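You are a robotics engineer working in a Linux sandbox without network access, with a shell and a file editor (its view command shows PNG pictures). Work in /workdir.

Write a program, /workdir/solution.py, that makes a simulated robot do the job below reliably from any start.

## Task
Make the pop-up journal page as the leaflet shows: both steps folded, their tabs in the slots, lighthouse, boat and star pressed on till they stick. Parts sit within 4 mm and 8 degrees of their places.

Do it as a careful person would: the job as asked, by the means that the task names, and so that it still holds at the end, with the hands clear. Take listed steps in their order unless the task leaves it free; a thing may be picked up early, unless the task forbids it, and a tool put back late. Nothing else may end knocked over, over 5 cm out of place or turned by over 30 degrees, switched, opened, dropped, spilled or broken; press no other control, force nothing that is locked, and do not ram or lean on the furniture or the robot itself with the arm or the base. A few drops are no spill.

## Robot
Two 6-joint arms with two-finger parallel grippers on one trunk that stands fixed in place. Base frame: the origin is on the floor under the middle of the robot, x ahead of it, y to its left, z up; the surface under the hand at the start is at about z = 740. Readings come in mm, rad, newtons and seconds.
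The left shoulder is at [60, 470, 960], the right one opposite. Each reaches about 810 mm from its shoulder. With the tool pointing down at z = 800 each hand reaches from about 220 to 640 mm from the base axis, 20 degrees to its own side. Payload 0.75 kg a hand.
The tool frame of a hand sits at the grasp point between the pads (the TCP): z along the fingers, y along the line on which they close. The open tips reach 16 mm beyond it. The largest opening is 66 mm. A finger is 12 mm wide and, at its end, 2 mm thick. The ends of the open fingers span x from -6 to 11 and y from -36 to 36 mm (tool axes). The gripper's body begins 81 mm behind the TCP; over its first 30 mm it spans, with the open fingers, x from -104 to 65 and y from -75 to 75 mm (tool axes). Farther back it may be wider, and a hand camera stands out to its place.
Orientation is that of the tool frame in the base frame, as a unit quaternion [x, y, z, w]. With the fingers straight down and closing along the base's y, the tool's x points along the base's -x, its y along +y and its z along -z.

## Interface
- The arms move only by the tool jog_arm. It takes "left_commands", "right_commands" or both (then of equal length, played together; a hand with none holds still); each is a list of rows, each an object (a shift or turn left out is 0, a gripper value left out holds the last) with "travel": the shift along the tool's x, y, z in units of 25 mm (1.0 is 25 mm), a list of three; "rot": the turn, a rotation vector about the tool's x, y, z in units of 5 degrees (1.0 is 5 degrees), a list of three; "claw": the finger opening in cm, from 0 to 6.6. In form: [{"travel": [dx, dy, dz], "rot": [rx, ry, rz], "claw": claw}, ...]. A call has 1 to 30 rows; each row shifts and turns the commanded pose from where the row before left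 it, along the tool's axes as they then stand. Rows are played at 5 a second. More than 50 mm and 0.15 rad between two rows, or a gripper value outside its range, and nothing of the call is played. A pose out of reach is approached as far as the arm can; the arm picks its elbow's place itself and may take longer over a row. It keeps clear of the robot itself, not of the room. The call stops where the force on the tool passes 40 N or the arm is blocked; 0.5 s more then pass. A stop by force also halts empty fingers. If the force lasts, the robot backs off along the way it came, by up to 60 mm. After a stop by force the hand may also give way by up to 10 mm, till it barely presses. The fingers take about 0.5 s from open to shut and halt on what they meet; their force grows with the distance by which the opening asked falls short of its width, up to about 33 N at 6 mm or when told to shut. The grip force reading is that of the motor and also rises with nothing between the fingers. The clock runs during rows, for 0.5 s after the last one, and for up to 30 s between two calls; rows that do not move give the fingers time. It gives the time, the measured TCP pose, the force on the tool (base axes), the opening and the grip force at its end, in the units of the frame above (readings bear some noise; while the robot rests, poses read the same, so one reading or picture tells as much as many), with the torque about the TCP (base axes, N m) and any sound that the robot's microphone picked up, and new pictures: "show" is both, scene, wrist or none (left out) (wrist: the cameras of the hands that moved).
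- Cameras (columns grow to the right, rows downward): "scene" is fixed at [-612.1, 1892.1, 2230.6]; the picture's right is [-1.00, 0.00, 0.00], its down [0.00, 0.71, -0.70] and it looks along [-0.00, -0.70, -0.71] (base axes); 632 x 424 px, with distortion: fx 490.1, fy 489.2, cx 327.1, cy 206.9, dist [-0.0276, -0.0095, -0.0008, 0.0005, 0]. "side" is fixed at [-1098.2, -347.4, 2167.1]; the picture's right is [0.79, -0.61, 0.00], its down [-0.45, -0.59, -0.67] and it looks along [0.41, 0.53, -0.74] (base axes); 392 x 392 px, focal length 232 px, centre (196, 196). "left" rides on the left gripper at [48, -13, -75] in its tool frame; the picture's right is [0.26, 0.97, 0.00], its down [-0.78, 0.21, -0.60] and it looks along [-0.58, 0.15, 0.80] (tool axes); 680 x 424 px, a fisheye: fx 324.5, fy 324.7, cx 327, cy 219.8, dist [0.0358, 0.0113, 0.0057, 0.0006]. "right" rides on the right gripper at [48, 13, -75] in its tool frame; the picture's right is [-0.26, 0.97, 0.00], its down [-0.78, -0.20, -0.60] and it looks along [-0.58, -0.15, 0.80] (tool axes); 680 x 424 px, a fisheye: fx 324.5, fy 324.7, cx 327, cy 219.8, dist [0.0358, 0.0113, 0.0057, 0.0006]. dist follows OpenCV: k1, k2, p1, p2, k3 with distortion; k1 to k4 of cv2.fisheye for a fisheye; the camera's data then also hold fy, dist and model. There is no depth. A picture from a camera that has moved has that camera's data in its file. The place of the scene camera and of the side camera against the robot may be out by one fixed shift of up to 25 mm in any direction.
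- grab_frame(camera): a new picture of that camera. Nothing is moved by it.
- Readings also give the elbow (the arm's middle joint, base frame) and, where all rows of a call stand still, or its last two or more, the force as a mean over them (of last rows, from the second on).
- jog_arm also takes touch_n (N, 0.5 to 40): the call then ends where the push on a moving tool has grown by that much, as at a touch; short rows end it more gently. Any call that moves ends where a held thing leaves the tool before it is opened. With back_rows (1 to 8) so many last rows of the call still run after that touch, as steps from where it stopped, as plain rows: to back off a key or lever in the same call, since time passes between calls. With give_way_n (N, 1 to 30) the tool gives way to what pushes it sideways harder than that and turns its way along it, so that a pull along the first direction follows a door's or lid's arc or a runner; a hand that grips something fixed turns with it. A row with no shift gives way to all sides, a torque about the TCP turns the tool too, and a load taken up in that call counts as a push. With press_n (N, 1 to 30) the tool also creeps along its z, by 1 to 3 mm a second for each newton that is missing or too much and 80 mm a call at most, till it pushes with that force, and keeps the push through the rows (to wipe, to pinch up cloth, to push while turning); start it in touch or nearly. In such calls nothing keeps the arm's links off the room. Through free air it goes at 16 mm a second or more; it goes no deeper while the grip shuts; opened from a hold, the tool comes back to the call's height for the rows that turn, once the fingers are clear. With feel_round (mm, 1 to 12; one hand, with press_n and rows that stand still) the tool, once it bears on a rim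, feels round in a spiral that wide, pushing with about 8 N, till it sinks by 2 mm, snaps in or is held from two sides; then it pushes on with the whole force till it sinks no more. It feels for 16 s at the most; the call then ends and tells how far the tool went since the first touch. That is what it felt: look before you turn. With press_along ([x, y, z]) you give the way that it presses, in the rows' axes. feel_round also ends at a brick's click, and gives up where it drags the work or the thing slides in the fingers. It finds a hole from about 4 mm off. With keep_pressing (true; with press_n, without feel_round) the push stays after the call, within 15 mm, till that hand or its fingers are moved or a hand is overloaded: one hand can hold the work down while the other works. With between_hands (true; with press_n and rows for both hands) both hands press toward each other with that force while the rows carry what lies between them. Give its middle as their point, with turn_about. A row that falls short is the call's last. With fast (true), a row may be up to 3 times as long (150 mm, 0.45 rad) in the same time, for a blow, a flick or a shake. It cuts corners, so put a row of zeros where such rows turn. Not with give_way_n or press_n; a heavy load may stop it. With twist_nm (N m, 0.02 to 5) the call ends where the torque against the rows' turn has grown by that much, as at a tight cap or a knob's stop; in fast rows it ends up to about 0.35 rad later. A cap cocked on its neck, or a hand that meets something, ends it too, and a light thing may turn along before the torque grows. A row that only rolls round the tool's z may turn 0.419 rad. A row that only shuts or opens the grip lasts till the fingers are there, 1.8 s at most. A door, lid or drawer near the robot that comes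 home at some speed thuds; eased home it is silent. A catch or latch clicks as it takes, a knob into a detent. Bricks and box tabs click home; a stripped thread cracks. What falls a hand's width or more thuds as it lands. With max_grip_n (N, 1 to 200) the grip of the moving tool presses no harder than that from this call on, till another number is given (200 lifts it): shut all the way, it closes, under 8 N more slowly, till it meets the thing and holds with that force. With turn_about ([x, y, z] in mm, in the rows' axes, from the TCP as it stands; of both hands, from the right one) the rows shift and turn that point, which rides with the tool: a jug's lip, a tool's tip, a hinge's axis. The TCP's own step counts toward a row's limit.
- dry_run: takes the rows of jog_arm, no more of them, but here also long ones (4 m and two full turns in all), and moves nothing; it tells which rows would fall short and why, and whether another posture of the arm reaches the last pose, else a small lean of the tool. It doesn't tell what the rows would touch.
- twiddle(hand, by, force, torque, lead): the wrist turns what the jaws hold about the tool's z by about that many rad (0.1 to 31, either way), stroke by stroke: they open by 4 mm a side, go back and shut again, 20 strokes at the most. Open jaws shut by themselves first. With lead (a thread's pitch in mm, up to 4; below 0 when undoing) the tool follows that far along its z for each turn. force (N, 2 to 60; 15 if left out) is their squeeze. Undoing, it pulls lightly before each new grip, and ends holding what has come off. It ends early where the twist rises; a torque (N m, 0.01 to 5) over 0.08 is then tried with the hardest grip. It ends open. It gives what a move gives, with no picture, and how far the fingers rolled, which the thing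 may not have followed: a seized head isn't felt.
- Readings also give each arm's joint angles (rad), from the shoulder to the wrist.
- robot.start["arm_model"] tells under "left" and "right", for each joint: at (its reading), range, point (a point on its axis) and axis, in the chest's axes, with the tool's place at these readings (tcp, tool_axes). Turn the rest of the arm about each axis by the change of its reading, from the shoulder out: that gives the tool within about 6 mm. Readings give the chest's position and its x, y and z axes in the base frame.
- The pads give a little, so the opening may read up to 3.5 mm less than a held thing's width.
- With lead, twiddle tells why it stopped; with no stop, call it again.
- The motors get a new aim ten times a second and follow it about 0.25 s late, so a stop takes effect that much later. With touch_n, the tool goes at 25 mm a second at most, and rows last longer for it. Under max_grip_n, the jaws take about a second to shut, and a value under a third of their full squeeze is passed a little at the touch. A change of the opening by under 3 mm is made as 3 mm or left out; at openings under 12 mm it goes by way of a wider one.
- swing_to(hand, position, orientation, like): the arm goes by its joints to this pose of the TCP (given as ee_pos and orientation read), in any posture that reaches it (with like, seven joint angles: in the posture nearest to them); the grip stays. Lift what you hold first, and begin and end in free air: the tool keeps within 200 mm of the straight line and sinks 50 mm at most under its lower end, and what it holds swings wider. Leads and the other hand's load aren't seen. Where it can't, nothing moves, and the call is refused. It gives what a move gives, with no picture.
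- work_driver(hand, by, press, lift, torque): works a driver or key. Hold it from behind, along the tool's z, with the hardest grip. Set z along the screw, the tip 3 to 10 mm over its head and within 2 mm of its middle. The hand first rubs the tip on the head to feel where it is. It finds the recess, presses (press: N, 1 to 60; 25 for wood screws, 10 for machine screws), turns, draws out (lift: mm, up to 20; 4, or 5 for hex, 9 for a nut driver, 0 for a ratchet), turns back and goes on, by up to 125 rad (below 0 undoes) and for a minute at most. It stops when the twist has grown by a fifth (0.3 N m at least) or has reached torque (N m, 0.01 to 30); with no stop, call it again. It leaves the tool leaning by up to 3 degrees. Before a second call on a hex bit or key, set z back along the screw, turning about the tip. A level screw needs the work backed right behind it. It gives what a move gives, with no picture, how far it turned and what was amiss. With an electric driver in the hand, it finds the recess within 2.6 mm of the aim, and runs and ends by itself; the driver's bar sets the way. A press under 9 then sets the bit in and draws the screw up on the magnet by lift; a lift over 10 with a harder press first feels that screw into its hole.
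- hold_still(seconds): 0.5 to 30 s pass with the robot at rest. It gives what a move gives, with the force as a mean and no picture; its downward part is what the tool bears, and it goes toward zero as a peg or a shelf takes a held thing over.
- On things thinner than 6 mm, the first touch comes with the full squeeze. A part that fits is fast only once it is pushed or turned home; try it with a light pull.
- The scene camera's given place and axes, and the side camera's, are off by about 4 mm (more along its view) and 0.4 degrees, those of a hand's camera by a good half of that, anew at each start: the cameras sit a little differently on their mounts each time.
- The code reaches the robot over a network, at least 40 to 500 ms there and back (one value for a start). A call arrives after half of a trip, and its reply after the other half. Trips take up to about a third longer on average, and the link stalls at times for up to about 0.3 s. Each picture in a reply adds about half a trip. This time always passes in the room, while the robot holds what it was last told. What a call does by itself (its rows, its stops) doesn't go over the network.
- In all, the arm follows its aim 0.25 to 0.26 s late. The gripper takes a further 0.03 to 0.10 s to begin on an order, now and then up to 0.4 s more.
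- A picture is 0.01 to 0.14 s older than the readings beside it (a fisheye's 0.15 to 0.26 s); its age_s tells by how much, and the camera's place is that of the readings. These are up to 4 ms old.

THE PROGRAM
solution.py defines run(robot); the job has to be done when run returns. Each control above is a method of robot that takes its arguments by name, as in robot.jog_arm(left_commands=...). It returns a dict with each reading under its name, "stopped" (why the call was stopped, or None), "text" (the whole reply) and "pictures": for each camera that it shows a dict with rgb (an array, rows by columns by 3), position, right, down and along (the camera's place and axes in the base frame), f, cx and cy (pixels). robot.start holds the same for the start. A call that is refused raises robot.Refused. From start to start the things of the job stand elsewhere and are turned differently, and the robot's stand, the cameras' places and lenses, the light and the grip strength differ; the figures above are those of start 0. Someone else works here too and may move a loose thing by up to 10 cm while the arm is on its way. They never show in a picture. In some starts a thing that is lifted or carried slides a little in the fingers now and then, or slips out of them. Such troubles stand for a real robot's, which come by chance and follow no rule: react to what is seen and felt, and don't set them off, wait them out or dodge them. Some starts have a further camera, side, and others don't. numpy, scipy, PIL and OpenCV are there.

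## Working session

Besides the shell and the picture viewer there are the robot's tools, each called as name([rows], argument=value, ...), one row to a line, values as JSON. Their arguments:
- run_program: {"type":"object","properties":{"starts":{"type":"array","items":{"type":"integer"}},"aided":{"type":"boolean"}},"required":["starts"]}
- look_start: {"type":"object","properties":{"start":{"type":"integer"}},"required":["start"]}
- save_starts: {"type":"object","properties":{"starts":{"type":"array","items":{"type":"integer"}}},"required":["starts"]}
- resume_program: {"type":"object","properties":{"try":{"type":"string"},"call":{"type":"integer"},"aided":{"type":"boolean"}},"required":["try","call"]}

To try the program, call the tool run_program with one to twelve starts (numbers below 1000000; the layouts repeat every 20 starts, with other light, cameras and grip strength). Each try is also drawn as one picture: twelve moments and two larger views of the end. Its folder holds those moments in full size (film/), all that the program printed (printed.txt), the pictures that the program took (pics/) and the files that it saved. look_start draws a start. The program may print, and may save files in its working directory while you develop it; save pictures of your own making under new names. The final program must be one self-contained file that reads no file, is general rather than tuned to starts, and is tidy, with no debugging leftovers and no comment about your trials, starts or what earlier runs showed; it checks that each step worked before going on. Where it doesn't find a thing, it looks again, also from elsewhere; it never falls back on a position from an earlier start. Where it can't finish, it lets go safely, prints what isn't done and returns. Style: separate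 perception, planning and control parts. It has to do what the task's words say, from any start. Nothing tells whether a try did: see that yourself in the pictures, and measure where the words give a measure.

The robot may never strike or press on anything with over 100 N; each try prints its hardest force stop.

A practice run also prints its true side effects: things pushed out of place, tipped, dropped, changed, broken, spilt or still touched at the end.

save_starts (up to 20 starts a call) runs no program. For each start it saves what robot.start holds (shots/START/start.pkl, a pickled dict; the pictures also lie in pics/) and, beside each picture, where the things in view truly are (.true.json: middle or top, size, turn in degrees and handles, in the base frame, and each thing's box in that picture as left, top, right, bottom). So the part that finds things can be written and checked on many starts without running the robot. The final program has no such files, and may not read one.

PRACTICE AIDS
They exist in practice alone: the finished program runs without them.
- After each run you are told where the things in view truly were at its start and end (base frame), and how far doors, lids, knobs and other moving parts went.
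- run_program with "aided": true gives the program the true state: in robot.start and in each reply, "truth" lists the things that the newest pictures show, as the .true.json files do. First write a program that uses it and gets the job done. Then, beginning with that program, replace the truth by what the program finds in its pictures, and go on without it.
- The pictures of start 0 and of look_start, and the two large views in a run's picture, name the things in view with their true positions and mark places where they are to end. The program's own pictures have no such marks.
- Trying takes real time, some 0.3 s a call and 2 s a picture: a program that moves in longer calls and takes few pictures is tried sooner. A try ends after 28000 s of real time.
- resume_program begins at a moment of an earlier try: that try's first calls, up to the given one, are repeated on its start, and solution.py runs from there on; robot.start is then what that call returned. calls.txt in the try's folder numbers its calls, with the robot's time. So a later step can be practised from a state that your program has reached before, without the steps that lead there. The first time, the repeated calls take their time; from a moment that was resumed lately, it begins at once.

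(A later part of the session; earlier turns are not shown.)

```bash
cd /workdir && cat src/d_plan.py src/e_control.py
```

```text
# ======================================================================================
# Planning: poses of the fingertips in the kit frame
# ======================================================================================

RAISED = (54, 42, 8)            # angles of the back, top and face creases as a strip is pinched
CREASING = ((90, 20, 0), (15, 12, 116), (16, 68, 59), (20, 115, 8))     # ... and those that it is led through
TRAVEL_Z = 165.0                # fingertips above this pass over everything on the board


def hand_axes(azimuth, lean, roll=0.0):
    """Tool axes of a hand whose fingers point down and, by lean, toward the azimuth (degrees)."""
    return about(Z, azimuth) @ about(Y, -lean) @ np.diag([-1.0, 1.0, -1.0]) @ about(Z, roll)


def from_side(side, lean, roll=0.0):
    """Tool axes of a hand that comes in from its own side, its fingers closing along x."""
    return hand_axes(-90 * side, lean, roll * side)


def placed(axes, feature, point):
    """The pose that puts a feature, given from the fingertips in tool axes, on a point."""
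    return Pose(vec(*point) - axes @ vec(*feature), axes)


def in_xz(degrees):
    return vec(math.cos(math.radians(degrees)), 0, math.sin(math.radians(degrees)))


def park_pose(side):
    return Pose((30, 330 * side, 250), hand_axes(0, 0))


def survey_poses(side):
    """Views from which a hand looks for the page."""
    return [Pose((x, y * side, 200), hand_axes(0, 0)) for x, y in ((60, 20), (60, 130), (170, 20), (60, -70))]


def calibration_poses(side):
    return [Pose((20, 60 * side, 120), hand_axes(0, 0)), Pose((100, 90 * side, 100), from_side(side, 30)),
            Pose((170, 80 * side, 60), from_side(side, 35, -20))]


def hold_pose(step):
    """Where the other hand holds the page down while a step is folded."""
    x, y, lean = step.hold
    return placed(hand_axes(106 * step.side, lean), (TIP_HALF, 0, 0), (x, y, 0))


def flick_pose(step, x, z, tilt=8.0):
    """The corner of the open hand's far finger at the strip's end, beside the tab."""
    return placed(from_side(step.side, 36, -tilt), (TIP_HALF, step.side * FULL_OPENING / 2, 0),
                  (x, step.y + step.side * (step.half_width - 10), z))


def lifting_poses(step, touch, shapes):
    """The far finger, which touches the flat strip's end at this point, drags the end up through these shapes."""
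    ends = [touch + step.corners(folds)[3] - step.corners((0, 0, 0))[3] for folds in shapes]
    return [flick_pose(step, x, z, max(8, 0.25 * sum(folds))) for (x, _, z), folds in zip(ends, shapes)]


def raising_poses(step, shapes):
    """The far finger, from under the strip, leads it through these shapes."""
    points = [step.corners(folds)[3] - 16 * in_xz(max(72, sum(folds))) for folds in shapes]
    return [flick_pose(step, x, z, 20) for x, _, z in points]


def pinch_pose(step, folds, back_off=0.0):
    """The fingertips on the face panel, coming over its free end."""
    heading = sum(folds)
    point = step.corners(folds)[2] + (step.face_length - 18 + back_off) * in_xz(heading) + (0, 16 * step.side, 0)
    return Pose(point, about(Y, 90 - heading) @ from_side(step.side, 10))


def creasing_poses(step, start, end):
    start, end = vec(*start), vec(*end)
    return [pinch_pose(step, start + (end - start) * k / 12) for k in range(1, 13)]


def over_strip(step, x, z):
    return Pose((x, step.y + 10 * step.side, z), from_side(step.side, 20))


def push_over_poses(step):
    """The shut fingers push the back panel over from behind."""
    way = [(1.25, 0.48), (0.77, 0.48), (0.38, 0.73), (0.0, 0.81), (-0.35, 0.73), (-0.54, 0.6)]
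    return [over_strip(step, HINGE_X + step.height * x, step.height * z) for x, z in way]


def astride(step, far_x, z, opening):
    """The hand astride the step, its far fingertip at far_x."""
    return over_strip(step, far_x - opening / 2, z)


def step_view(step):
    return Pose((50, step.y + 75 * step.side, 85), from_side(step.side, 25))


def part_view(part, at):
    """A view of a part that waits at this pose."""
    return at @ Pose((-65, 0, 105), hand_axes(0, 0))


def cutout_grip(part):
    """The fingertips in a cutout's frame."""
    return Pose((0, 0, part.grip_z), from_side(part.step.side, 10))


def cutout_landing(part, gap, z):
    """A cutout in front of its place, leaning a little away from the step."""
    return Pose(vec(*part.place) + (-gap, 0, z), about(Y, -3))


def at_cutout(part, near_x, z, opening):
    """The hand astride a cutout and its step, its near fingertip at near_x."""
    return Pose((near_x + opening / 2, part.step.y, z), from_side(part.step.side, 10))


def star_axes(pitch):
    """Tool axes of a hand that comes from the left, pitched down this far, one finger over the other."""
    return hand_axes(-90, 90 - pitch, -90)


def in_yz(degrees):
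    return vec(0, math.cos(math.radians(degrees)), math.sin(math.radians(degrees)))


def star_grip(back_off=0.0):
    """The fingertips round the star's left point, in its frame."""
    return placed(star_axes(32), (0, 2, -9), (0, STAR_POINT + 0.5 + back_off, 0))


def star_tipped(degrees):
    """The fingertips as they tip the star up over its block's far edge, in its frame at rest."""
    return placed(star_axes(32), (0, 0, -9), (STAR_POINT + 0.5) * Y + 46 * (in_yz(degrees) - Y))


def star_heel(pitch, opening, y, z=0.0):
    """The lower fingertip on the page, y from the middle of the star's place."""
    return placed(star_axes(pitch), (0, opening / 2, 0), vec(*STAR.place) + (0, y, z))


def star_presses():
    return [Pose(vec(*STAR.place) + (x, y, 0.6), hand_axes(0, 0)) for x, y in ((0, 0), (0, 14), (-12, 0), (0, -14), (7, 0))]


# ======================================================================================
# Control
# ======================================================================================

ROW_SHIFT, ROW_TURN, CALL_ROWS = 25.0, math.radians(5), 30     # units and size of a jog_arm call
LEAST_ELBOW = 0.42              # rad; straighter than this the arm is at the end of its reach
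LEAST_WRIST = 0.12
MOST_BIAS = vec(4, 4, 4, 0.02, 0.02, 0.02)      # learnt from one move
TABLE_Z = 750.0                 # about the page's height in the base frame


class Arm:
    """One arm, moved by the true pose of its fingertips in the kit frame."""

    def __init__(self, robot, hand, kit):
        self.robot, self.hand, self.partner = robot, hand, None
        self.side = 1.0 if hand == "left" else -1.0
        self.kinematics = Kinematics(robot.start, hand)
        self.clicks = 0
        self.ways = np.zeros(6)
        self.read(robot.start)
        self.command = self.read_pose       # what the robot has been told, in its own terms
        self.goal = self.q                  # the joint readings that are wanted
        self.bias = np.zeros(6)             # what the commands lack beyond the servos' model
        self.push = np.zeros(3)             # the force that the fingertips are to exert
        seat = self.read_pose.inverse() @ Picture(robot.start["pictures"][hand]).read_pose
        self.calibration = Calibration(self.kinematics, kit, seat)

    # ---- readings

    def read(self, reply):
        def value(name):
            return np.array(reply[f"{self.hand}_{name}"], float)

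        self.read_pose = Pose(value("ee_pos"), Rotation.from_quat(value("orientation")).as_matrix())
        self.q = self.kinematics.joints_read(value("joint angles")[JOINTS], self.read_pose)
        self.force = value("contact_force")
        self.opening = float(value("grip_width"))
        self.reply = reply

    @property
    def tip(self):
        return self.calibration.tip(self.q, self.ways)

    @property
    def aim(self):
        """Where the fingertips are meant to be."""
        return self.calibration.tip(self.goal)

    # ---- paths, as lists of joint readings, one for each row

    def usable(self, q):
        low, high = self.kinematics.limits.T
        return (q is not None and q[2] > LEAST_ELBOW and q[4] > LEAST_WRIST
                and bool(np.all((q > low + 0.05) & (q < high - 0.05))))

    def posture(self, tip):
        """The joint readings for a pose of the fingertips, with the wrist bent the usual way."""
        seed = self.kinematics.rest.copy()
        seed[[1, 2, 3, 4]] = 0.5, 1.2, 0.0, 1.3
        for roll in (0.0, 2.0, -2.0):
            seed[5] = roll
            q = self.calibration.joints(tip, seed)
            if q is not None:
                if q[4] < 0:
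                    q[[3, 4, 5]] = q[3] + math.pi, -q[4], q[5] + math.pi
                q = self.calibration.joints(tip, (q + math.pi) % (2 * math.pi) - math.pi)
                if self.usable(q):
                    return q
        return None

    def line(self, tips, speed, spin=30.0, start=None):
        """A path straight through poses of the fingertips, at mm and degrees a second."""
        q = self.goal if start is None else start
        here, path = self.calibration.tip(q), []
        for tip in tips:
            change = tip.minus(here)
            rows = max(1, math.ceil(5 * max(np.linalg.norm(change[:3]) / speed,
                                            math.degrees(np.linalg.norm(change[3:])) / spin)))
            for k in range(1, rows + 1):
                q = self.calibration.joints(here.nudged(change * k / rows), q)
                if not self.usable(q):
                    raise Trouble(f"the {self.hand} arm can't reach {tip.p.round()}")
                path.append(q)
            here = tip
        return path

    def sweep(self, q, start=None):
        """A path on which the joints turn evenly to q."""
        start = self.goal if start is None else start
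        poses = [self.kinematics.pose(start + (q - start) * k / 10) for k in range(11)]
        steps = np.array([b.minus(a) for a, b in zip(poses, poses[1:])])
        rows = math.ceil(10 * max(np.linalg.norm(steps[:, :3], axis=1).max() / 25,
                                  np.linalg.norm(steps[:, 3:], axis=1).max() / 0.11, 0.1))
        return [start + (q - start) * k / rows for k in range(1, rows + 1)]

    # ---- playing paths

    def _command(self, q, ways, torques):
        return self.kinematics.pose(q + Servos.lead(self.kinematics.weight_torques(q), ways, torques)).nudged(self.bias)

    def commands(self, path, push):
        """What to tell the robot for a path, over which the fingertips' push changes evenly to the one given."""
        commands, reached = [], self.goal.copy()
        for k, q in enumerate(path, 1):
            moving = np.abs(q - reached) > 5e-4
            self.ways[moving], reached[moving] = np.sign(q - reached)[moving], q[moving]
            tool, points, axes = self.kinematics.chain(q)
            force = self.calibration.kit().R @ (self.push + (push - self.push) * k / len(path))
            torques = 1e-3 * np.cross(axes, tool.apply(TIP.p) - points) @ force
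            commands.append(self._command(q, self.ways, torques))
        self.goal, self.push = path[-1], push
        return commands

    def _row(self, command, opening):
        local = self.command.inverse() @ command
        self.command = command
        row = {"travel": (local.p / ROW_SHIFT).tolist(), "rot": (rotvec_of(local.R) / ROW_TURN).tolist()}
        return row if opening is None else {**row, "claw": opening / 10}

    def play(self, commands, openings=(), **options):
        """Plays commanded poses, with the openings that go with the first of them."""
        waiting = list(zip_longest(commands, openings))
        while waiting:
            rows = [self._row(*entry) for entry in waiting[:CALL_ROWS]]
            reply = self.robot.jog_arm(**{f"{self.hand}_commands": rows}, **options)
            self.read(reply)
            self.clicks += "click" in str(reply.get("heard"))
            reason = reply["stopped"] or next((reply[key] for key in reply if "out of reach" in key), None)
            played = len(rows)
            if reason:
                self.command = self._command(self.q, 0, 0)
                self.partner.take_up(reply)
                if "left the tool" not in reason:
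                    raise Trouble(f"the {self.hand} arm was stopped: {reason}")
                played = int(re.search(r"row (\d+)", reason).group(1)) - 1
            waiting = waiting[played:]

    def take_up(self, reply):
        """A stop of the other arm also halts this one where it is: it takes up its push again."""
        self.read(reply)
        self.command = self._command(self.q, 0, 0)
        if self.push.any():
            self.follow([self.goal], self.push)

    def wait(self, rows=1, **options):
        self.play([self.command] * rows, **options)

    def follow(self, path, push=(0, 0, 0), opening=None, evenly=False, free=False, **options):
        """Plays a path, going to an opening at once or evenly along it.

        In free air the arm learns its bias from where it comes to rest.
        """
        commands, openings = self.commands(path, vec(*push)), [] if opening is None else [opening]
        if evenly:
            openings = np.linspace(min(self.opening, FULL_OPENING), opening, len(path) + 1)[1:].tolist()
        self.play(commands + commands[-1:], openings, **options)
        if free:
            self.bias += 0.5 * np.clip(self.kinematics.pose(self.goal).minus(self.read_pose), -MOST_BIAS, MOST_BIAS)

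    def restart(self):
        """Tells the robot anew where the hand is to be, so that its command is known."""
        pose = self.read_pose.shifted((0, 0, 10))
        self.read(self.robot.swing_to(hand=self.hand, position=pose.p.tolist(),
                                      orientation=Rotation.from_matrix(pose.R).as_quat().tolist()))
        self.command, self.goal, self.push = pose, self.q, np.zeros(3)

    def settle(self, within=1.0, axes=(1, 1, 1), tries=8):
        """Makes up, in free air, for what the last move fell short or overshot by."""
        aim, goal = self.aim, self.goal
        for k in range(tries):
            if np.linalg.norm((self.tip.p - aim.p) * axes) < within * (1 + k / tries):
                return
            self.goal = self.q
            self.follow([goal], free=True)

    def move(self, *tips, speed=80.0, spin=30.0, **options):
        self.follow(self.line(tips, speed, spin), **options)

    def swing(self, tip, **options):
        q = self.posture(tip)
        if q is None:
            raise Trouble(f"the {self.hand} arm can't reach {tip.p.round()}")
        self.follow(self.sweep(q), free=True, **options)

    def grip(self, opening, force=None):
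        options = {} if force is None else {"max_grip_n": force}
        self.play([self.command] * 2, [opening], **options)

    # ---- the hand's camera

    def snap(self):
        """A picture at rest, placed by the calibration."""
        before = self.q
        self.wait(show="wrist")
        if np.abs(self.q - before).max() > 2.5e-3:
            self.wait(2, show="wrist")
        picture = Picture(self.reply["pictures"][self.hand])
        picture.pose = self.calibration.camera(self.q, self.ways)
        return picture

    def look(self, flat_steps, slid=3.0):
        """A picture placed by the page's edges, which renews the page's place.  None if they aren't where they were."""
        picture = self.snap()
        self.calibration.loosen(slid)
        spread = self.calibration.camera_spread(self.q)
        doubt = 3 * (spread[3:].max() + spread[:3].max() / 150) * picture.focal[0]
        reaches = [r for r in (40, 28, 18, 10, 6) if r < 1.5 * doubt] + [4, 2.5]
        return self._accept(picture, fit_camera(picture, picture.pose, kit_edges(flat_steps), reaches, 4 * spread), 35)

    def search(self, flat_steps):
        """Like look, for a page that may lie anywhere in the picture."""
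        picture = self.snap()
        fit = locate(picture, flat_steps)
        if fit.support >= 80:
            found = picture.pose @ fit.pose.inverse()
            self.calibration.move_kit(Pose((*found.p[:2], 0), about(Z, math.degrees(rotvec_of(found.R)[2]))))
            self.calibration.loosen(30.0)
        return self._accept(picture, fit, 80)

    def _accept(self, picture, fit, least_support):
        if fit.support < least_support:
            return None
        self.calibration.add(self.q, self.ways, fit)
        picture.pose = self.calibration.camera(self.q, self.ways)
        return picture

    def find_fingers(self, picture):
        fit = fit_camera(picture, self.calibration.camera_seat(), finger_edges(self.opening), (16, 10, 6, 3, 2),
                         Calibration.SPREAD[Calibration.SEAT])
        if fit.support >= 40:
            self.calibration.add_seat(fit)
```

```bash
cd /workdir && cat src/f_job.py dev/stub.py dev/dbg.py dev/g1.py dev/mk.sh dev/v.sh dev/n.sh
```

```text
# ======================================================================================
# The job
# ======================================================================================

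HOLD_FORCE = 18.0
STAR_LEAST_X = 286.0            # nearer to the robot's body than this, the page's star place is out of reach


class Job:
    def __init__(self, robot):
        self.robot = robot
        self.flat = list(STEPS)         # the steps whose strips still lie flat
        kit = self.first_glance()
        self.arms = {side: Arm(robot, hand, kit) for side, hand in ((1, "left"), (-1, "right"))}
        for side, arm in self.arms.items():
            arm.partner = self.arms[-side]

    def first_glance(self):
        """Roughly where the page lies in the base frame, or else the middle of the hands' reach."""
        support, kit = 100, Pose((330, 0, TABLE_Z))
        for hand in ("left", "right"):
            picture = Picture(self.robot.start["pictures"][hand])
            picture.pose = picture.read_pose.shifted((0, 0, -TABLE_Z))
            fit = locate(picture, self.flat)
            if fit.support > support:
                found = picture.read_pose @ fit.pose.inverse()
                support, kit = fit.support, Pose((*found.p[:2], TABLE_Z), about(Z, math.degrees(rotvec_of(found.R)[2])))
        return kit

    # ---- getting about

    def rise(self, arm, z=TRAVEL_Z):
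        here = arm.aim
        if here.p[2] < z:
            arm.move(here.shifted((0, 0, z - here.p[2])), free=True)

    def travel(self, arm, pose, z=TRAVEL_Z, **options):
        """Up, across at height z and straight down to a pose."""
        self.rise(arm, z)
        arm.swing(pose.shifted((0, 0, max(0.0, z - pose.p[2]))), **options)
        if pose.p[2] < z:
            arm.move(pose, free=True)

    def park(self, arm):
        self.travel(arm, park_pose(arm.side), opening=FULL_OPENING)

    def survey(self, arm):
        for pose in survey_poses(arm.side):
            self.travel(arm, pose)
            picture = arm.search(self.flat)
            if picture:
                return picture
        raise Trouble("the page is not to be seen")

    def calibrate(self):
        for arm in self.arms.values():
            arm.restart()
        self.park(self.arms[1])
        for arm in (self.arms[-1], self.arms[1]):
            arm.find_fingers(self.survey(arm))
            for pose in calibration_poses(arm.side):
                arm.swing(pose)
                picture = arm.look(self.flat, slid=0.0)
                if picture:
                    arm.find_fingers(picture)
            arm.home = arm.calibration.kit()
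            self.park(arm)

    # ---- folding

    def hold(self, step):
        arm, pose = self.arms[-step.side], hold_pose(step)
        self.travel(arm, pose.shifted((0, 0, 70)), opening=FULL_OPENING)
        arm.look(self.flat)
        arm.move(pose.shifted((0, 0, 8)), opening=0, free=True)
        arm.settle(2.0)
        arm.move(pose, speed=15)
        arm.follow([arm.goal] * 3, push=(0, 0, -HOLD_FORCE))

    def draw_page(self, step, least_x):
        """Takes the page by a folded step and slides it away from the robot's body, if it lies nearer than this."""
        arm = self.arms[step.side]
        short = least_x - arm.calibration.kit().p[0]
        if short < 3:
            return
        wide = min(FULL_OPENING, step.depth + 22)
        grip = Pose((step.slot_x + step.depth / 2, step.y - 15 * step.side, 0.4 * step.height), from_side(step.side, 10))
        self.travel(arm, grip.shifted((0, 0, 0.6 * step.height + 8)), z=100, opening=wide)
        arm.settle(1.5)
        arm.move(grip, speed=30)
        arm.grip(0, 12)
        arm.wait(5)
        start = arm.tip.p
        arm.move(grip.shifted((short, 0, 0)), speed=15, push=(0.7, 0, 0))
        arm.follow([arm.goal])
        arm.grip(wide)
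        slid = Pose((arm.tip.p - start) * (1, 1, 0))
        arm.move(arm.aim.shifted((0, 0, 70)), speed=30)
        for arm in self.arms.values():
            arm.calibration.move_kit(slid)
            arm.calibration.loosen(4.0)

    def unhold(self, step):
        arm = self.arms[-step.side]
        arm.follow([arm.goal] * 3)
        arm.move(arm.aim.shifted((0, 0, 15)), speed=20)

    def feel_for_end(self, step):
        """Slides the far finger along the mat against the strip's end and tells where it comes to rest."""
        arm, end = self.arms[step.side], step.flat_end
        arm.move(flick_pose(step, end + 6, MAT_Z), speed=10, push=(0, 0, -3))
        arm.move(flick_pose(step, end - 2, MAT_Z), speed=10, push=(-1.6, 0, -2))
        return arm.tip.apply((TIP_HALF, step.side * FULL_OPENING / 2, 0))

    def bend_up(self, step):
        """Drags the strip's end up by friction, first a little for a better hold, then till it stays bent."""
        arm, end = self.arms[step.side], step.flat_end
        arm.move(flick_pose(step, end + 7, 40), flick_pose(step, end + 7, 4), free=True)
        poses = lifting_poses(step, self.feel_for_end(step), [(0, 0, 0), (1.5, 1.5, 1)])
        arm.move(poses[0], push=(-1.7, 0, -1))
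        arm.move(poses[1], speed=10, push=(-1.7, 0, 0))
        arm.move(poses[1].shifted((7, 0, -2)), speed=10)
        poses = lifting_poses(step, self.feel_for_end(step), [(0, 0, 0), (2, 4, 4), (3, 10, 7), (6, 21, 11), (9, 33, 14)])
        arm.move(poses[0], push=(-1.7, 0, -1))
        arm.move(*poses[1:3], speed=20, push=(-1.7, 0, 0))
        arm.move(*poses[3:], speed=40, push=(-1.2, 0, 0))
        arm.move(flick_pose(step, end + 7, 55), speed=30)

    def raise_strip(self, step):
        """Gets a finger under the strip, raises it and pinches its face panel."""
        arm, end = self.arms[step.side], step.flat_end
        self.travel(arm, flick_pose(step, end - 30, 70, 20), opening=FULL_OPENING)
        arm.look(self.flat)
        self.flat.remove(step)
        for _ in range(7):
            self.bend_up(step)
            arm.move(flick_pose(step, end + 7, 1.5, 20), free=True)
            for p in raising_poses(step, [(0, 11, 1), (9, 20, 4), (20, 29, 6), (34, 36, 7)]): arm.move(p, speed=30)
            arm.move(pinch_pose(step, RAISED), speed=20, spin=15, opening=16, evenly=True)
            arm.grip(0)
            arm.wait(2)
            if arm.opening > 0.3:
                return
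            arm.move(flick_pose(step, end - 65, 135, 20), flick_pose(step, end - 10, 95, 20), opening=FULL_OPENING)
        raise Trouble("the strip keeps slipping away")

    def crease(self, step):
        arm, folds = self.arms[step.side], RAISED
        for target in CREASING:
            arm.move(*creasing_poses(step, folds, target), speed=60, spin=40)
            folds = target
        arm.grip(50)
        arm.move(pinch_pose(step, folds, 50), speed=40)

    def push_over(self, step):
        arm, poses = self.arms[step.side], push_over_poses(step)
        arm.move(poses[0].shifted((0, 0, 100)), opening=0, free=True)
        arm.move(poses[0], free=True)
        arm.move(*poses[1:], speed=30)
        arm.move(poses[-2], poses[-3], poses[-3].shifted((30, 0, 0)), speed=40)
        arm.move(poses[-3].shifted((40, 0, 70)), opening=FULL_OPENING, free=True)

    def tuck_in(self, step):
        arm, h = self.arms[step.side], step.height
        corners = step.corners(self.shape(step))
        clear = corners[1][0] + 7
        arm.move(astride(step, clear + 4, corners[3][2] + 10, FULL_OPENING), free=True)
        for x, z in ((clear, h + 15), (clear, h), (clear - 2, 0.8 * h), (HINGE_X + 9, 0.65 * h), (HINGE_X + 3, 0.54 * h),
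                     (HINGE_X + 1, 0.42 * h), (HINGE_X + 1, 0.3 * h)):
            arm.move(astride(step, x, z, FULL_OPENING), speed=20)
        shut = step.depth + 4
        arm.move(astride(step, HINGE_X + 0.5, 0.6 * h, shut), speed=15, opening=shut, evenly=True)
        arm.move(astride(step, HINGE_X + 0.5, 0.6 * h - 11, shut), speed=10)
        for k in range(1, 9):
            arm.move(astride(step, HINGE_X + 0.5 + 0.8 * k, 0.6 * h - 11 - k, shut), speed=10)
            if arm.clicks:
                break
        arm.clicks = 0
        arm.grip(FULL_OPENING)
        arm.move(arm.aim.shifted((0, 0, 90)), speed=40)

    def fold(self, step):
        self.hold(step)
        self.raise_strip(step)
        self.crease(step)
        self.push_over(step)
        self.tuck_in(step)

    # ---- the parts

    def find(self, arm, part):
        expected = arm.calibration.kit().inverse() @ arm.home @ Pose(part.home)
        self.travel(arm, part_view(part, expected), opening=FULL_OPENING)
        return self.see_part(arm, part, expected)

    def take_cutout(self, part):
        arm = self.arms[part.step.side]
        grip = self.find(arm, part) @ cutout_grip(part)
        self.travel(arm, grip.shifted((0, 0, 35)), z=125, opening=36)
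        arm.move(grip, speed=40, free=True)
        arm.settle()
        arm.grip(0, 20)
        arm.wait(5)
        arm.move(arm.aim.shifted((0, 0, 25)), speed=25)

    def stand_cutout(self, part):
        arm, grip = self.arms[part.step.side], cutout_grip(part)
        self.travel(arm, cutout_landing(part, 14, 60) @ grip, z=part.grip_z + 60)
        arm.look(self.flat)
        arm.move(cutout_landing(part, 14, 5) @ grip, speed=40, free=True)
        arm.settle()
        grip = self.see_held(arm, part, arm.tip @ grip.inverse()).inverse() @ arm.tip
        note('grip', grip.minus(cutout_grip(part)) * vec(1,1,1,57,57,57))
        arm.move(cutout_landing(part, 3, 2) @ grip, speed=20, free=True)
        arm.settle()
        stand = cutout_landing(part, 3, 0) @ grip
        arm.move(stand, speed=10, push=(0, 0, -1))
        arm.grip(12)
        arm.move(stand.shifted((0, 0, -3)), speed=10, push=(0, 0, -2))
        arm.move(stand.shifted((0, 0, -7)), speed=10, push=(0, 0, -3))
        arm.move(stand.shifted((0, 0, -8)), speed=10)

    def press_cutout(self, part):
        arm, step = self.arms[part.step.side], part.step
        x, z, shut = part.place[0], arm.aim.p[2], step.depth + 10
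        wide = min(FULL_OPENING, step.depth + 22)
        arm.move(at_cutout(part, x - 6, z, 12), speed=15)
        arm.move(at_cutout(part, x - 6, z, wide), speed=20, opening=wide, evenly=True)
        arm.move(at_cutout(part, x - 7, step.height / 2, wide), speed=20)
        arm.move(at_cutout(part, x - 5, step.height / 2, shut), speed=8, opening=shut, evenly=True)
        arm.grip(0, 18)
        arm.wait(18)
        arm.grip(wide)
        arm.move(arm.aim.shifted((0, 0, 90)), speed=30)

    def take_star(self):
        arm = self.arms[1]
        star = self.find(arm, STAR)
        self.travel(arm, star @ star_grip(25), z=130, opening=14)
        arm.settle()
        arm.move(star @ star_grip(), speed=20, free=True)
        arm.settle()
        arm.grip(0, 4)
        arm.wait(6)
        arm.move(*[star @ star_tipped(degrees) for degrees in (10, 20, 32)], speed=15)
        arm.grip(0, 15)
        arm.move(arm.aim.shifted((0, 0, 30)), speed=30)

    def lay_star(self):
        arm, foot = self.arms[1], vec(*STAR.place) - STAR_POINT * Y

        def carried(degrees, opening=0.0):
            return placed(star_axes(43), (0, opening / 2, -8.6), foot + 2 * STAR_POINT * in_yz(degrees))

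        hover = carried(48).shifted((0, 0, 12))
        arm.move(hover.shifted((20, 150, 55)), hover.shifted((0, 0, 25)), hover, free=True)
        arm.settle()
        self.travel(arm.partner, Pose((-15, -50, 115), from_side(-1, 15)), opening=FULL_OPENING)
        arm.partner.look(self.flat)
        arm.look(self.flat)
        star = self.see_held(arm, STAR, None)
        note('star', star.p, np.degrees(rotvec_of(star.R)), 'foot off', star.apply(-STAR_POINT * Y) - foot)
        self.park(arm.partner)
        arm.move(carried(45), carried(40), speed=15)
        arm.move(carried(38, 12), speed=30, opening=12)
        arm.move(*[carried(degrees, 12) for degrees in (28, 18, 9)], speed=15)
        for pitch, opening in ((55, 20), (70, 28), (80, 32)):
            arm.move(star_heel(pitch, opening, 23 + (pitch - 43) / 8, 0.4), speed=20, spin=15, opening=opening)
        arm.move(star_heel(91, 32, 29, 0.4), speed=20, spin=15)
        arm.follow([arm.goal] * 3, push=(0, 0, -6))
        arm.move(arm.aim.shifted((0, 6, 0)), speed=40, opening=44, push=(0, 0, -6))
        arm.move(arm.aim.shifted((0, 0, 30)), speed=20)

    def press_star(self):
        arm = self.arms[1]
        for pose in star_presses():
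            arm.move(pose.shifted((0, 0, 8)), speed=40, opening=0, free=True)
            arm.move(pose, speed=15)
            arm.follow([arm.goal] * 2, push=(0, 0, -15))
            arm.wait(8, )
            arm.move(pose.shifted((0, 0, 8)), speed=20)
Job.shape=true_shape
def see_part(job,arm,part,expected):
    arm.snap(); T=things(arm.reply)
    if 'pop-up page' not in T or NAMES[part.name] not in T: note('no truth'); return expected
    t=true_part(T,part); note('expected',expected.p,'true',t.p)
    return Pose(expected.p,expected.R)
def see_held(job,arm,part,expected):
    arm.snap(); T=things(arm.reply); t=true_part(T,part); note('expected',expected and expected.p,'true',t.p); return expected or t
Job.see_part=see_part; Job.see_held=see_held
def view(job,step):
    a=job.arms[step.side]; job.travel(a,step_view(step),z=130); a.look(job.flat); job.nview=getattr(job,'nview',0)+1
    if job.nview%2==0 and folds_of(a.reply,step)[2]<75: raise Trouble('not latched')
def room(job): job.draw_page(LOW,STAR_LEAST_X)
def room1(job): job.draw_page(TALL,267)
def parkL(job): job.park(job.arms[1])
def parkR(job): job.park(job.arms[-1])
def last(job):
    for a in job.arms.values():
        job.travel(a,Pose((10,20*a.side,130),hand_axes(0,0)),opening=66); a.look(job.flat); job.park(a)
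def fold_stages(s): return [f+'.'+s for f in('hold','raise_strip','crease','push_over','view','tuck_in','view')]
ALL=['calibrate']+fold_stages('tall')+['unhold.tall','parkR','room1']+fold_stages('low')+['unhold.low','parkL','room','parkR','take_cutout.lh','stand_cutout.lh','press_cutout.lh','parkL','take_cutout.boat','stand_cutout.boat','press_cutout.boat','parkR','take_star','lay_star','press_star','parkL','last']


import pickle, os, time, inspect, builtins
np.set_printoptions(precision=1, suppress=True, linewidth=200)
NAMES={'lighthouse':'gummed lighthouse cutout','boat':'gummed boat cutout','star':'gummed paper star'}
class Rec:
    def __init__(s, robot): s.robot=robot; s.start=robot.start; s.Refused=robot.Refused; s.log=[]; s.n=0; s.last=robot.start
    def __getattr__(s, name):
        def call(**kw):
            r=getattr(s.robot,name)(**kw); s.n+=1; s.last=r; return r
        return call
_out=[]; _pics=[]; CALL0=0; WATCH=[None]
def note(*a): _out.append(re.sub(r'\[ +','[',re.sub(r' +',' ',' '.join(str(x) for x in a))).replace('.0,',',').replace('.0]',']').replace('. ',' ').replace('.]',']'))
def things(r): return {t['name']:t for t in r.get('truth') or []}
def folds_of(r,step): return [things(r).get(f'pop-up page {step.name} {p}',{}).get('now') for p in ('back','top','face')]
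def where():
    return next((f'{f.function}:{f.lineno-JOB_LINE}' for f in inspect.stack(0) if isinstance(f.frame.f_locals.get('self'),Job) and f.function not in('travel','rise','park')),'')
def true_part(T,part):
    pg=T['pop-up page']; t=T[NAMES[part.name]]; P=Pose(pg['centre'],about(Z,pg['yaw']+90))
    c=P.inverse().apply(t['centre'])-(0,0,.8); R=about(Z,t['yaw']-pg['yaw'])
    if part is STAR: return Pose(c,R@about(X,t['tilt']))
    R=R@about(Y,90-t['tilt']); return Pose(c-R@Z*t['size'][1]/2,R)
def seen(r):
    T=things(r); out=[]; pg=T.get('pop-up page')
    if pg: out.append('pg%d,%d,%d'%(*pg['centre'][:2],pg['yaw']+90))
    w=WATCH[0]
    if isinstance(w,Step):
        f=folds_of(r,w)
        if None not in f: c=w.corners(f); out+=[np.round(f).astype(int),'tab',(c[3]+3*in_xz(sum(f)))[[0,2]]]
    elif isinstance(w,Part) and pg and NAMES[w.name] in T:
        t=T[NAMES[w.name]]; out+=[true_part(T,w).p,'yaw',t['yaw']-pg['yaw'],'tilt',t['tilt']]
        if w.step and None not in folds_of(r,w.step): out.append(np.round(folds_of(r,w.step)).astype(int))
    return out
_play=Arm.play
def play(a,commands,openings=(),**o):
    n0=a.clicks
    try: _play(a,commands,openings,**o)
    finally: note('#%d'%(a.robot.n+CALL0),where(),a.hand[0],a.tip.p.round(),'m',a.tip.p-a.aim.p,'w',a.opening,*seen(a.reply),*([a.reply['heard']] if a.reply.get('heard') else []),*(['STOP '+a.reply['stopped'][:50]] if a.reply['stopped'] else []))
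Arm.play=play
_snap=Arm.snap
def snap(a):
    p=_snap(a); n=a.robot.n+CALL0; cv2.imwrite('p%03d.png'%n,p.rgb[::-1,::-1,::-1].astype(np.uint8))
    d=a.reply['pictures'][a.hand]; _pics.append(dict(n=n,where=where(),hand=a.hand,data=dict(d),truth=a.reply.get('truth'),pic=p,opening=a.opening)); return p
Arm.snap=snap
_accept=Arm._accept
def accept(a,picture,fit,least):
    before=a.calibration.kit(); r=_accept(a,picture,fit,least); d=(before.inverse()@a.calibration.kit()).minus(Pose()); e=picture.pose.minus(fit.pose)
    note('   look',fit.support,'page moved',d[:3],np.degrees(d[5:]),'fit off',e[:3],np.degrees(e[3:])); return r
Arm._accept=accept
def dump():
    open('notes.txt','w').write('\n'.join(_out)+'\n')
    for e in _pics: p=e.pop('pic'); e['pose']=(p.pose.p,p.pose.R)
    pickle.dump(_pics,open('pics.pkl','wb'))
JOB_LINE=Job.__init__.__code__.co_firstlineno-8
def run(robot):
    robot=Rec(robot)
    try: body(robot)
    except Exception as e:
        import traceback; note(traceback.format_exc()[-900:]); print(repr(e))
    finally: dump()
def checkpoint(name,job):
    robot=job.robot
    class P(pickle.Pickler):
        def persistent_id(s,o): return 'robot' if o is robot else o.name if isinstance(o,(Step,Part)) else None
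        def reducer_override(s,o):
            if isinstance(o,type) and o.__name__ in globals() and globals()[o.__name__] is o and o.__module__==__name__: return (eval,('__import__("builtins")._G["%s"]'%o.__name__,))
            return NotImplemented
    with open(name+'.ck','wb') as f: P(f).dump((robot.n+CALL0,job))
    note('checkpoint',name,robot.n+CALL0)
def restore(run,name,robot):
    global CALL0
    builtins._G=globals()
    class U(pickle.Unpickler):
        def persistent_load(s,p): return {'robot':robot,**{o.name:o for o in(TALL,LOW,LIGHTHOUSE,BOAT,STAR)}}[p]
    CALL0,job=U(open(f'/workdir/runs/{run}/{name}.ck','rb')).load()
    return job
def true_shape(job,step):
    for a in (job.arms[-step.side],job.arms[step.side]):
        a.snap(); f=folds_of(a.reply,step)
        if None not in f: return f
    raise Trouble('no truth')
ARGS={'tall':TALL,'low':LOW,'lh':LIGHTHOUSE,'boat':BOAT}
def stages(job,names):
    for n in names:
        f,*k=n.split('.'); arg=[ARGS[x] for x in k]
        WATCH[0]=arg[0] if arg else STAR if 'star' in f else None
        (getattr(job,f) if hasattr(job,f) else lambda *a: globals()[f](job,*a))(*arg); checkpoint(n,job)
def body(robot):
    job=Job(robot)
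    stages(job,ALL)
#!/bin/bash
cd /workdir; cat src/[a-f]_*.py dev/dbg.py dev/stub.py dev/$1 > solution.py; python3 -m py_compile solution.py
#!/bin/bash
# compact view of notes: dev/v.sh RUNDIR_PREFIX [from-regex] [to-regex]
d=$(ls -d /workdir/runs/$1* | head -1)
sed -n "/${2:-#}/,/${3:-ZZZ}/p" $d/notes.txt | grep -v '^checkpoint\|page moved' | sed -E 's/ w ([0-9]+)\.[0-9]/ w\1/; s/raise_strip/raise/; s/_cutout//; s/feel_for_end/feel/' | cut -c1-150
#!/bin/bash
d=$(ls -d /workdir/runs/*/ | tail -1); [ -n "$1" ] && d=$(ls -d /workdir/runs/$1* | head -1)
cat $d/notes.txt
```

```bash
cd /workdir && ls runs | tail -20 && ls runs/033*/ && cat dev/lib.py dev/lib0.py && cat dev/g2.py
```

```text
019_start0
020_start0
021_start0
022_start0
023_start0
024_start0
025_start0
026_start0
027_start0
028_start0
029_start0
030_start0
031_start2
032_start2
033_start0
034_start1
034_start6
035_start0
036_start0
037_start0
calibrate.ck
calls.txt
crease.low.ck
crease.tall.ck
film
film.png
hold.low.ck
hold.tall.ck
notes.txt
p005.png
p007.png
p009.png
p011.png
p015.png
p018.png
p020.png
p022.png
p027.png
p036.png
p070.png
p096.png
p107.png
p138.png
pics
pics.pkl
printed.txt
push_over.low.ck
push_over.tall.ck
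raise_strip.low.ck
raise_strip.tall.ck
solution.py
tuck_in.low.ck
tuck_in.tall.ck
unhold.low.ck
unhold.tall.ck
import glob,pickle
exec(''.join(open(f).read() for f in sorted(glob.glob('/workdir/src/[a-f]_*.py'))))
def save(f,im): cv2.imwrite(f,np.ascontiguousarray(im[...,::-1]))
exec(open('/workdir/dev/dbg.py').read()); exec(open('/workdir/dev/coll.py').read())
np.set_printoptions(precision=2, suppress=True, linewidth=200)
LAYOUTS={0:(252,30),2:(352,30),6:(302,-20),9:(252,-70),13:(352,-20),11:(302,30),12:(252,-20)}
def fake_arm(h,centre,z=750.8):
    class Rb: start=pickle.load(open('/workdir/shots/0/start.pkl','rb'))
    return Arm(Rb,h,Pose((*centre,z)))
def pics_of(run):
    out=pickle.load(open(glob.glob(f'/workdir/runs/{run}*/pics.pkl')[0],'rb'))
    for e in out:
        e['pic']=Picture(e['data']); e['pic'].pose=Pose(*e['pose'])
    return out
import numpy as np, cv2, pickle, math
from scipy.spatial.transform import Rotation as Rot
np.set_printoptions(precision=1, suppress=True, linewidth=200)
DOWN = np.array([[-1.,0,0],[0,1,0],[0,0,-1]])
def rx(d): return Rot.from_euler('x',d,degrees=True).as_matrix()
def ry(d): return Rot.from_euler('y',d,degrees=True).as_matrix()
def rz(d): return Rot.from_euler('z',d,degrees=True).as_matrix()
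class Arm:
    def __init__(s, robot, side):
        s.robot, s.side = robot, side
        s.take(robot.start); s.cp, s.cR = s.p.copy(), s.R.copy()
    def take(s, r):
        s.r = r
        s.p = np.array(r[s.side+'_ee_pos'],float); s.R = Rot.from_quat(r[s.side+'_orientation']).as_matrix()
        s.f = np.array(r[s.side+'_contact_force']); s.w = r[s.side+'_grip_width']
    def rows(s, p, R, step=25., ang=6., claw=None):
        d = np.asarray(p,float)-s.cp; rv = Rot.from_matrix(s.cR.T@R).as_rotvec()
        n = max(1,int(math.ceil(max(np.linalg.norm(d)/step, np.degrees(np.linalg.norm(rv))/ang))))
        out=[]; Rc=s.cR
        for i in range(n):
            row={'travel':list(map(float,Rc.T@d/n/25.)),'rot':list(map(float,np.degrees(rv)/n/5.))}
            if claw is not None: row['claw']=claw/10.
            out.append(row); Rc=Rc@Rot.from_rotvec(rv/n).as_matrix()
        return out
    def go(s, p, R, step=25., ang=6., claw=None, **kw):
        rows=s.rows(p,R,step,ang,claw)
        for i in range(0,len(rows),30):
            r=s.robot.jog_arm(**{s.side+'_commands':rows[i:i+30]},**kw); s.take(r)
        s.cp=np.array(p,float); s.cR=R.copy()
        print(s.side,'cmd',s.cp,'err',s.p-s.cp,'rot',np.degrees(Rot.from_matrix(s.R@R.T).as_rotvec()),'F',s.f,'w',s.w,'t',r['t'],r['stopped'])
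        return r
LOG=[]
def snap(robot, cam, name):
    r=robot.grab_frame(camera=cam)
    LOG.append((name,r)); pickle.dump(LOG,open('log.pkl','wb'))
    return r
def cam_in_tool(side):
    sg = 1 if side=='left' else -1
    r=np.array([0.26*sg,0.97,0]); a=np.array([-0.58,0.15*sg,0.80]); a/=np.linalg.norm(a); r-=a*(r@a); r/=np.linalg.norm(r)
    return np.array([48,-13*sg,-75.]), np.c_[r,np.cross(a,r),a]
def lookat(side, eye, tgt, down):
    a=np.asarray(tgt,float)-eye; a/=np.linalg.norm(a); r=np.cross(down,a); r/=np.linalg.norm(r)
    C=np.c_[r,np.cross(a,r),a]; t,Rc=cam_in_tool(side); R=C@Rc.T
    return np.asarray(eye,float)-R@t, R
def sync(A):
    if np.linalg.norm(A.p-A.cp)>20: print('RESYNC',A.r['text'][:300]); A.cp=A.p.copy(); A.cR=A.R.copy()
class Rec:
    """Wraps the robot and records every call."""
    def __init__(s, robot): s.robot=robot; s.start=robot.start; s.Refused=robot.Refused; s.log=[('start',{},robot.start,None)]; s.note=None
    def __getattr__(s, name):
        def call(**kw):
            r=getattr(s.robot,name)(**kw); s.log.append((name,kw,r,s.note)); return r
        return call
    def dump(s): pickle.dump(s.log,open('log.pkl','wb'))
def body(robot):
    arms={1:Arm(robot,'left',Pose((0,0,TABLE_Z))),-1:Arm(robot,'right',Pose((0,0,TABLE_Z)))}; arms[1].partner,arms[-1].partner=arms[-1],arms[1]
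    for a in arms.values(): a.restart()
    def kit(a,x,y,z=0): a.calibration=Calibration(a.kinematics,Pose((x,y,TABLE_Z+z)),a.calibration.seat)
    def probe(a,poses):
        keep=a.command
        try: path=a.line(poses,80,30)
        except Trouble as e: return 'IK'+str(e)[-16:]
        q5=min(q[4] for q in path)
        rows=[a._row(a._command(q,0,0),None) for q in path[::-1][::math.ceil(len(path)/30)][::-1]]; a.command=keep
        r=robot.dry_run(**{a.hand+'_commands':rows}); m=re.findall(r'row (\d+): ([^;]*); short by ([\d.]+)',r['text'])
        return ('%d/%d %s %s'%(int(m[0][0]),len(rows),m[0][1][-9:],max(float(x[2]) for x in m)) if m else 'ok')+' q5=%.2f'%q5
    def seqs(side):
        st=TALL if side>0 else LOW; ot=LOW if side>0 else TALL
        yield 'hold',[hold_pose(ot)]
        yield 'raise',[flick_pose(st,st.flat_end,0)]+raising_poses(st,[(25,19,11),(43,27,14),(70,24,12),(90,22,10)])
        yield 'face',creasing_poses(st,(50,12,7),(15,8,120))
        for t in ((10,120,10),(3,118,8),(3,112,5)): yield 'top%s'%(t,),creasing_poses(st,(15,8,120),t)
        yield 'over',push_over_poses(st)
        yield 'astride',[astride(st,71,0.3*st.height,66),astride(st,71,8,st.depth+4)]
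        yield 'card',[Pose((st.slot_x-4,st.y,st.height+20),from_side(side,10)),Pose((st.slot_x-8,st.y,st.height+5),from_side(side,10)),Pose((st.slot_x+18,st.y,st.height/2),from_side(side,10))]
        if side>0:
            for az in(-105,-115):
                yield 'star%d'%az,[Pose((-30,88,z),hand_axes(az,90-p,-90)) for p,z in((43,40),(43,8),(65,4),(90,0))]
            yield 'press',[Pose((-45,62,0),hand_axes(0,-15))]
    for side,a in arms.items():
        o=arms[-side]; kit(o,300,0); o.swing(park_pose(-side).shifted((0,-80*side,0)))
        res={}
        for x,y in((240,30),(240,-20),(240,-70),(360,30),(360,-20)):
            kit(a,x,y,-6); a.swing(Pose((90,70*side,180),from_side(side,20)))
            for name,poses in seqs(side): res.setdefault(name,[]).append(probe(a,poses))
        for k,v in res.items(): note(a.hand,k,' | '.join(v))
Arm.play=_play
```

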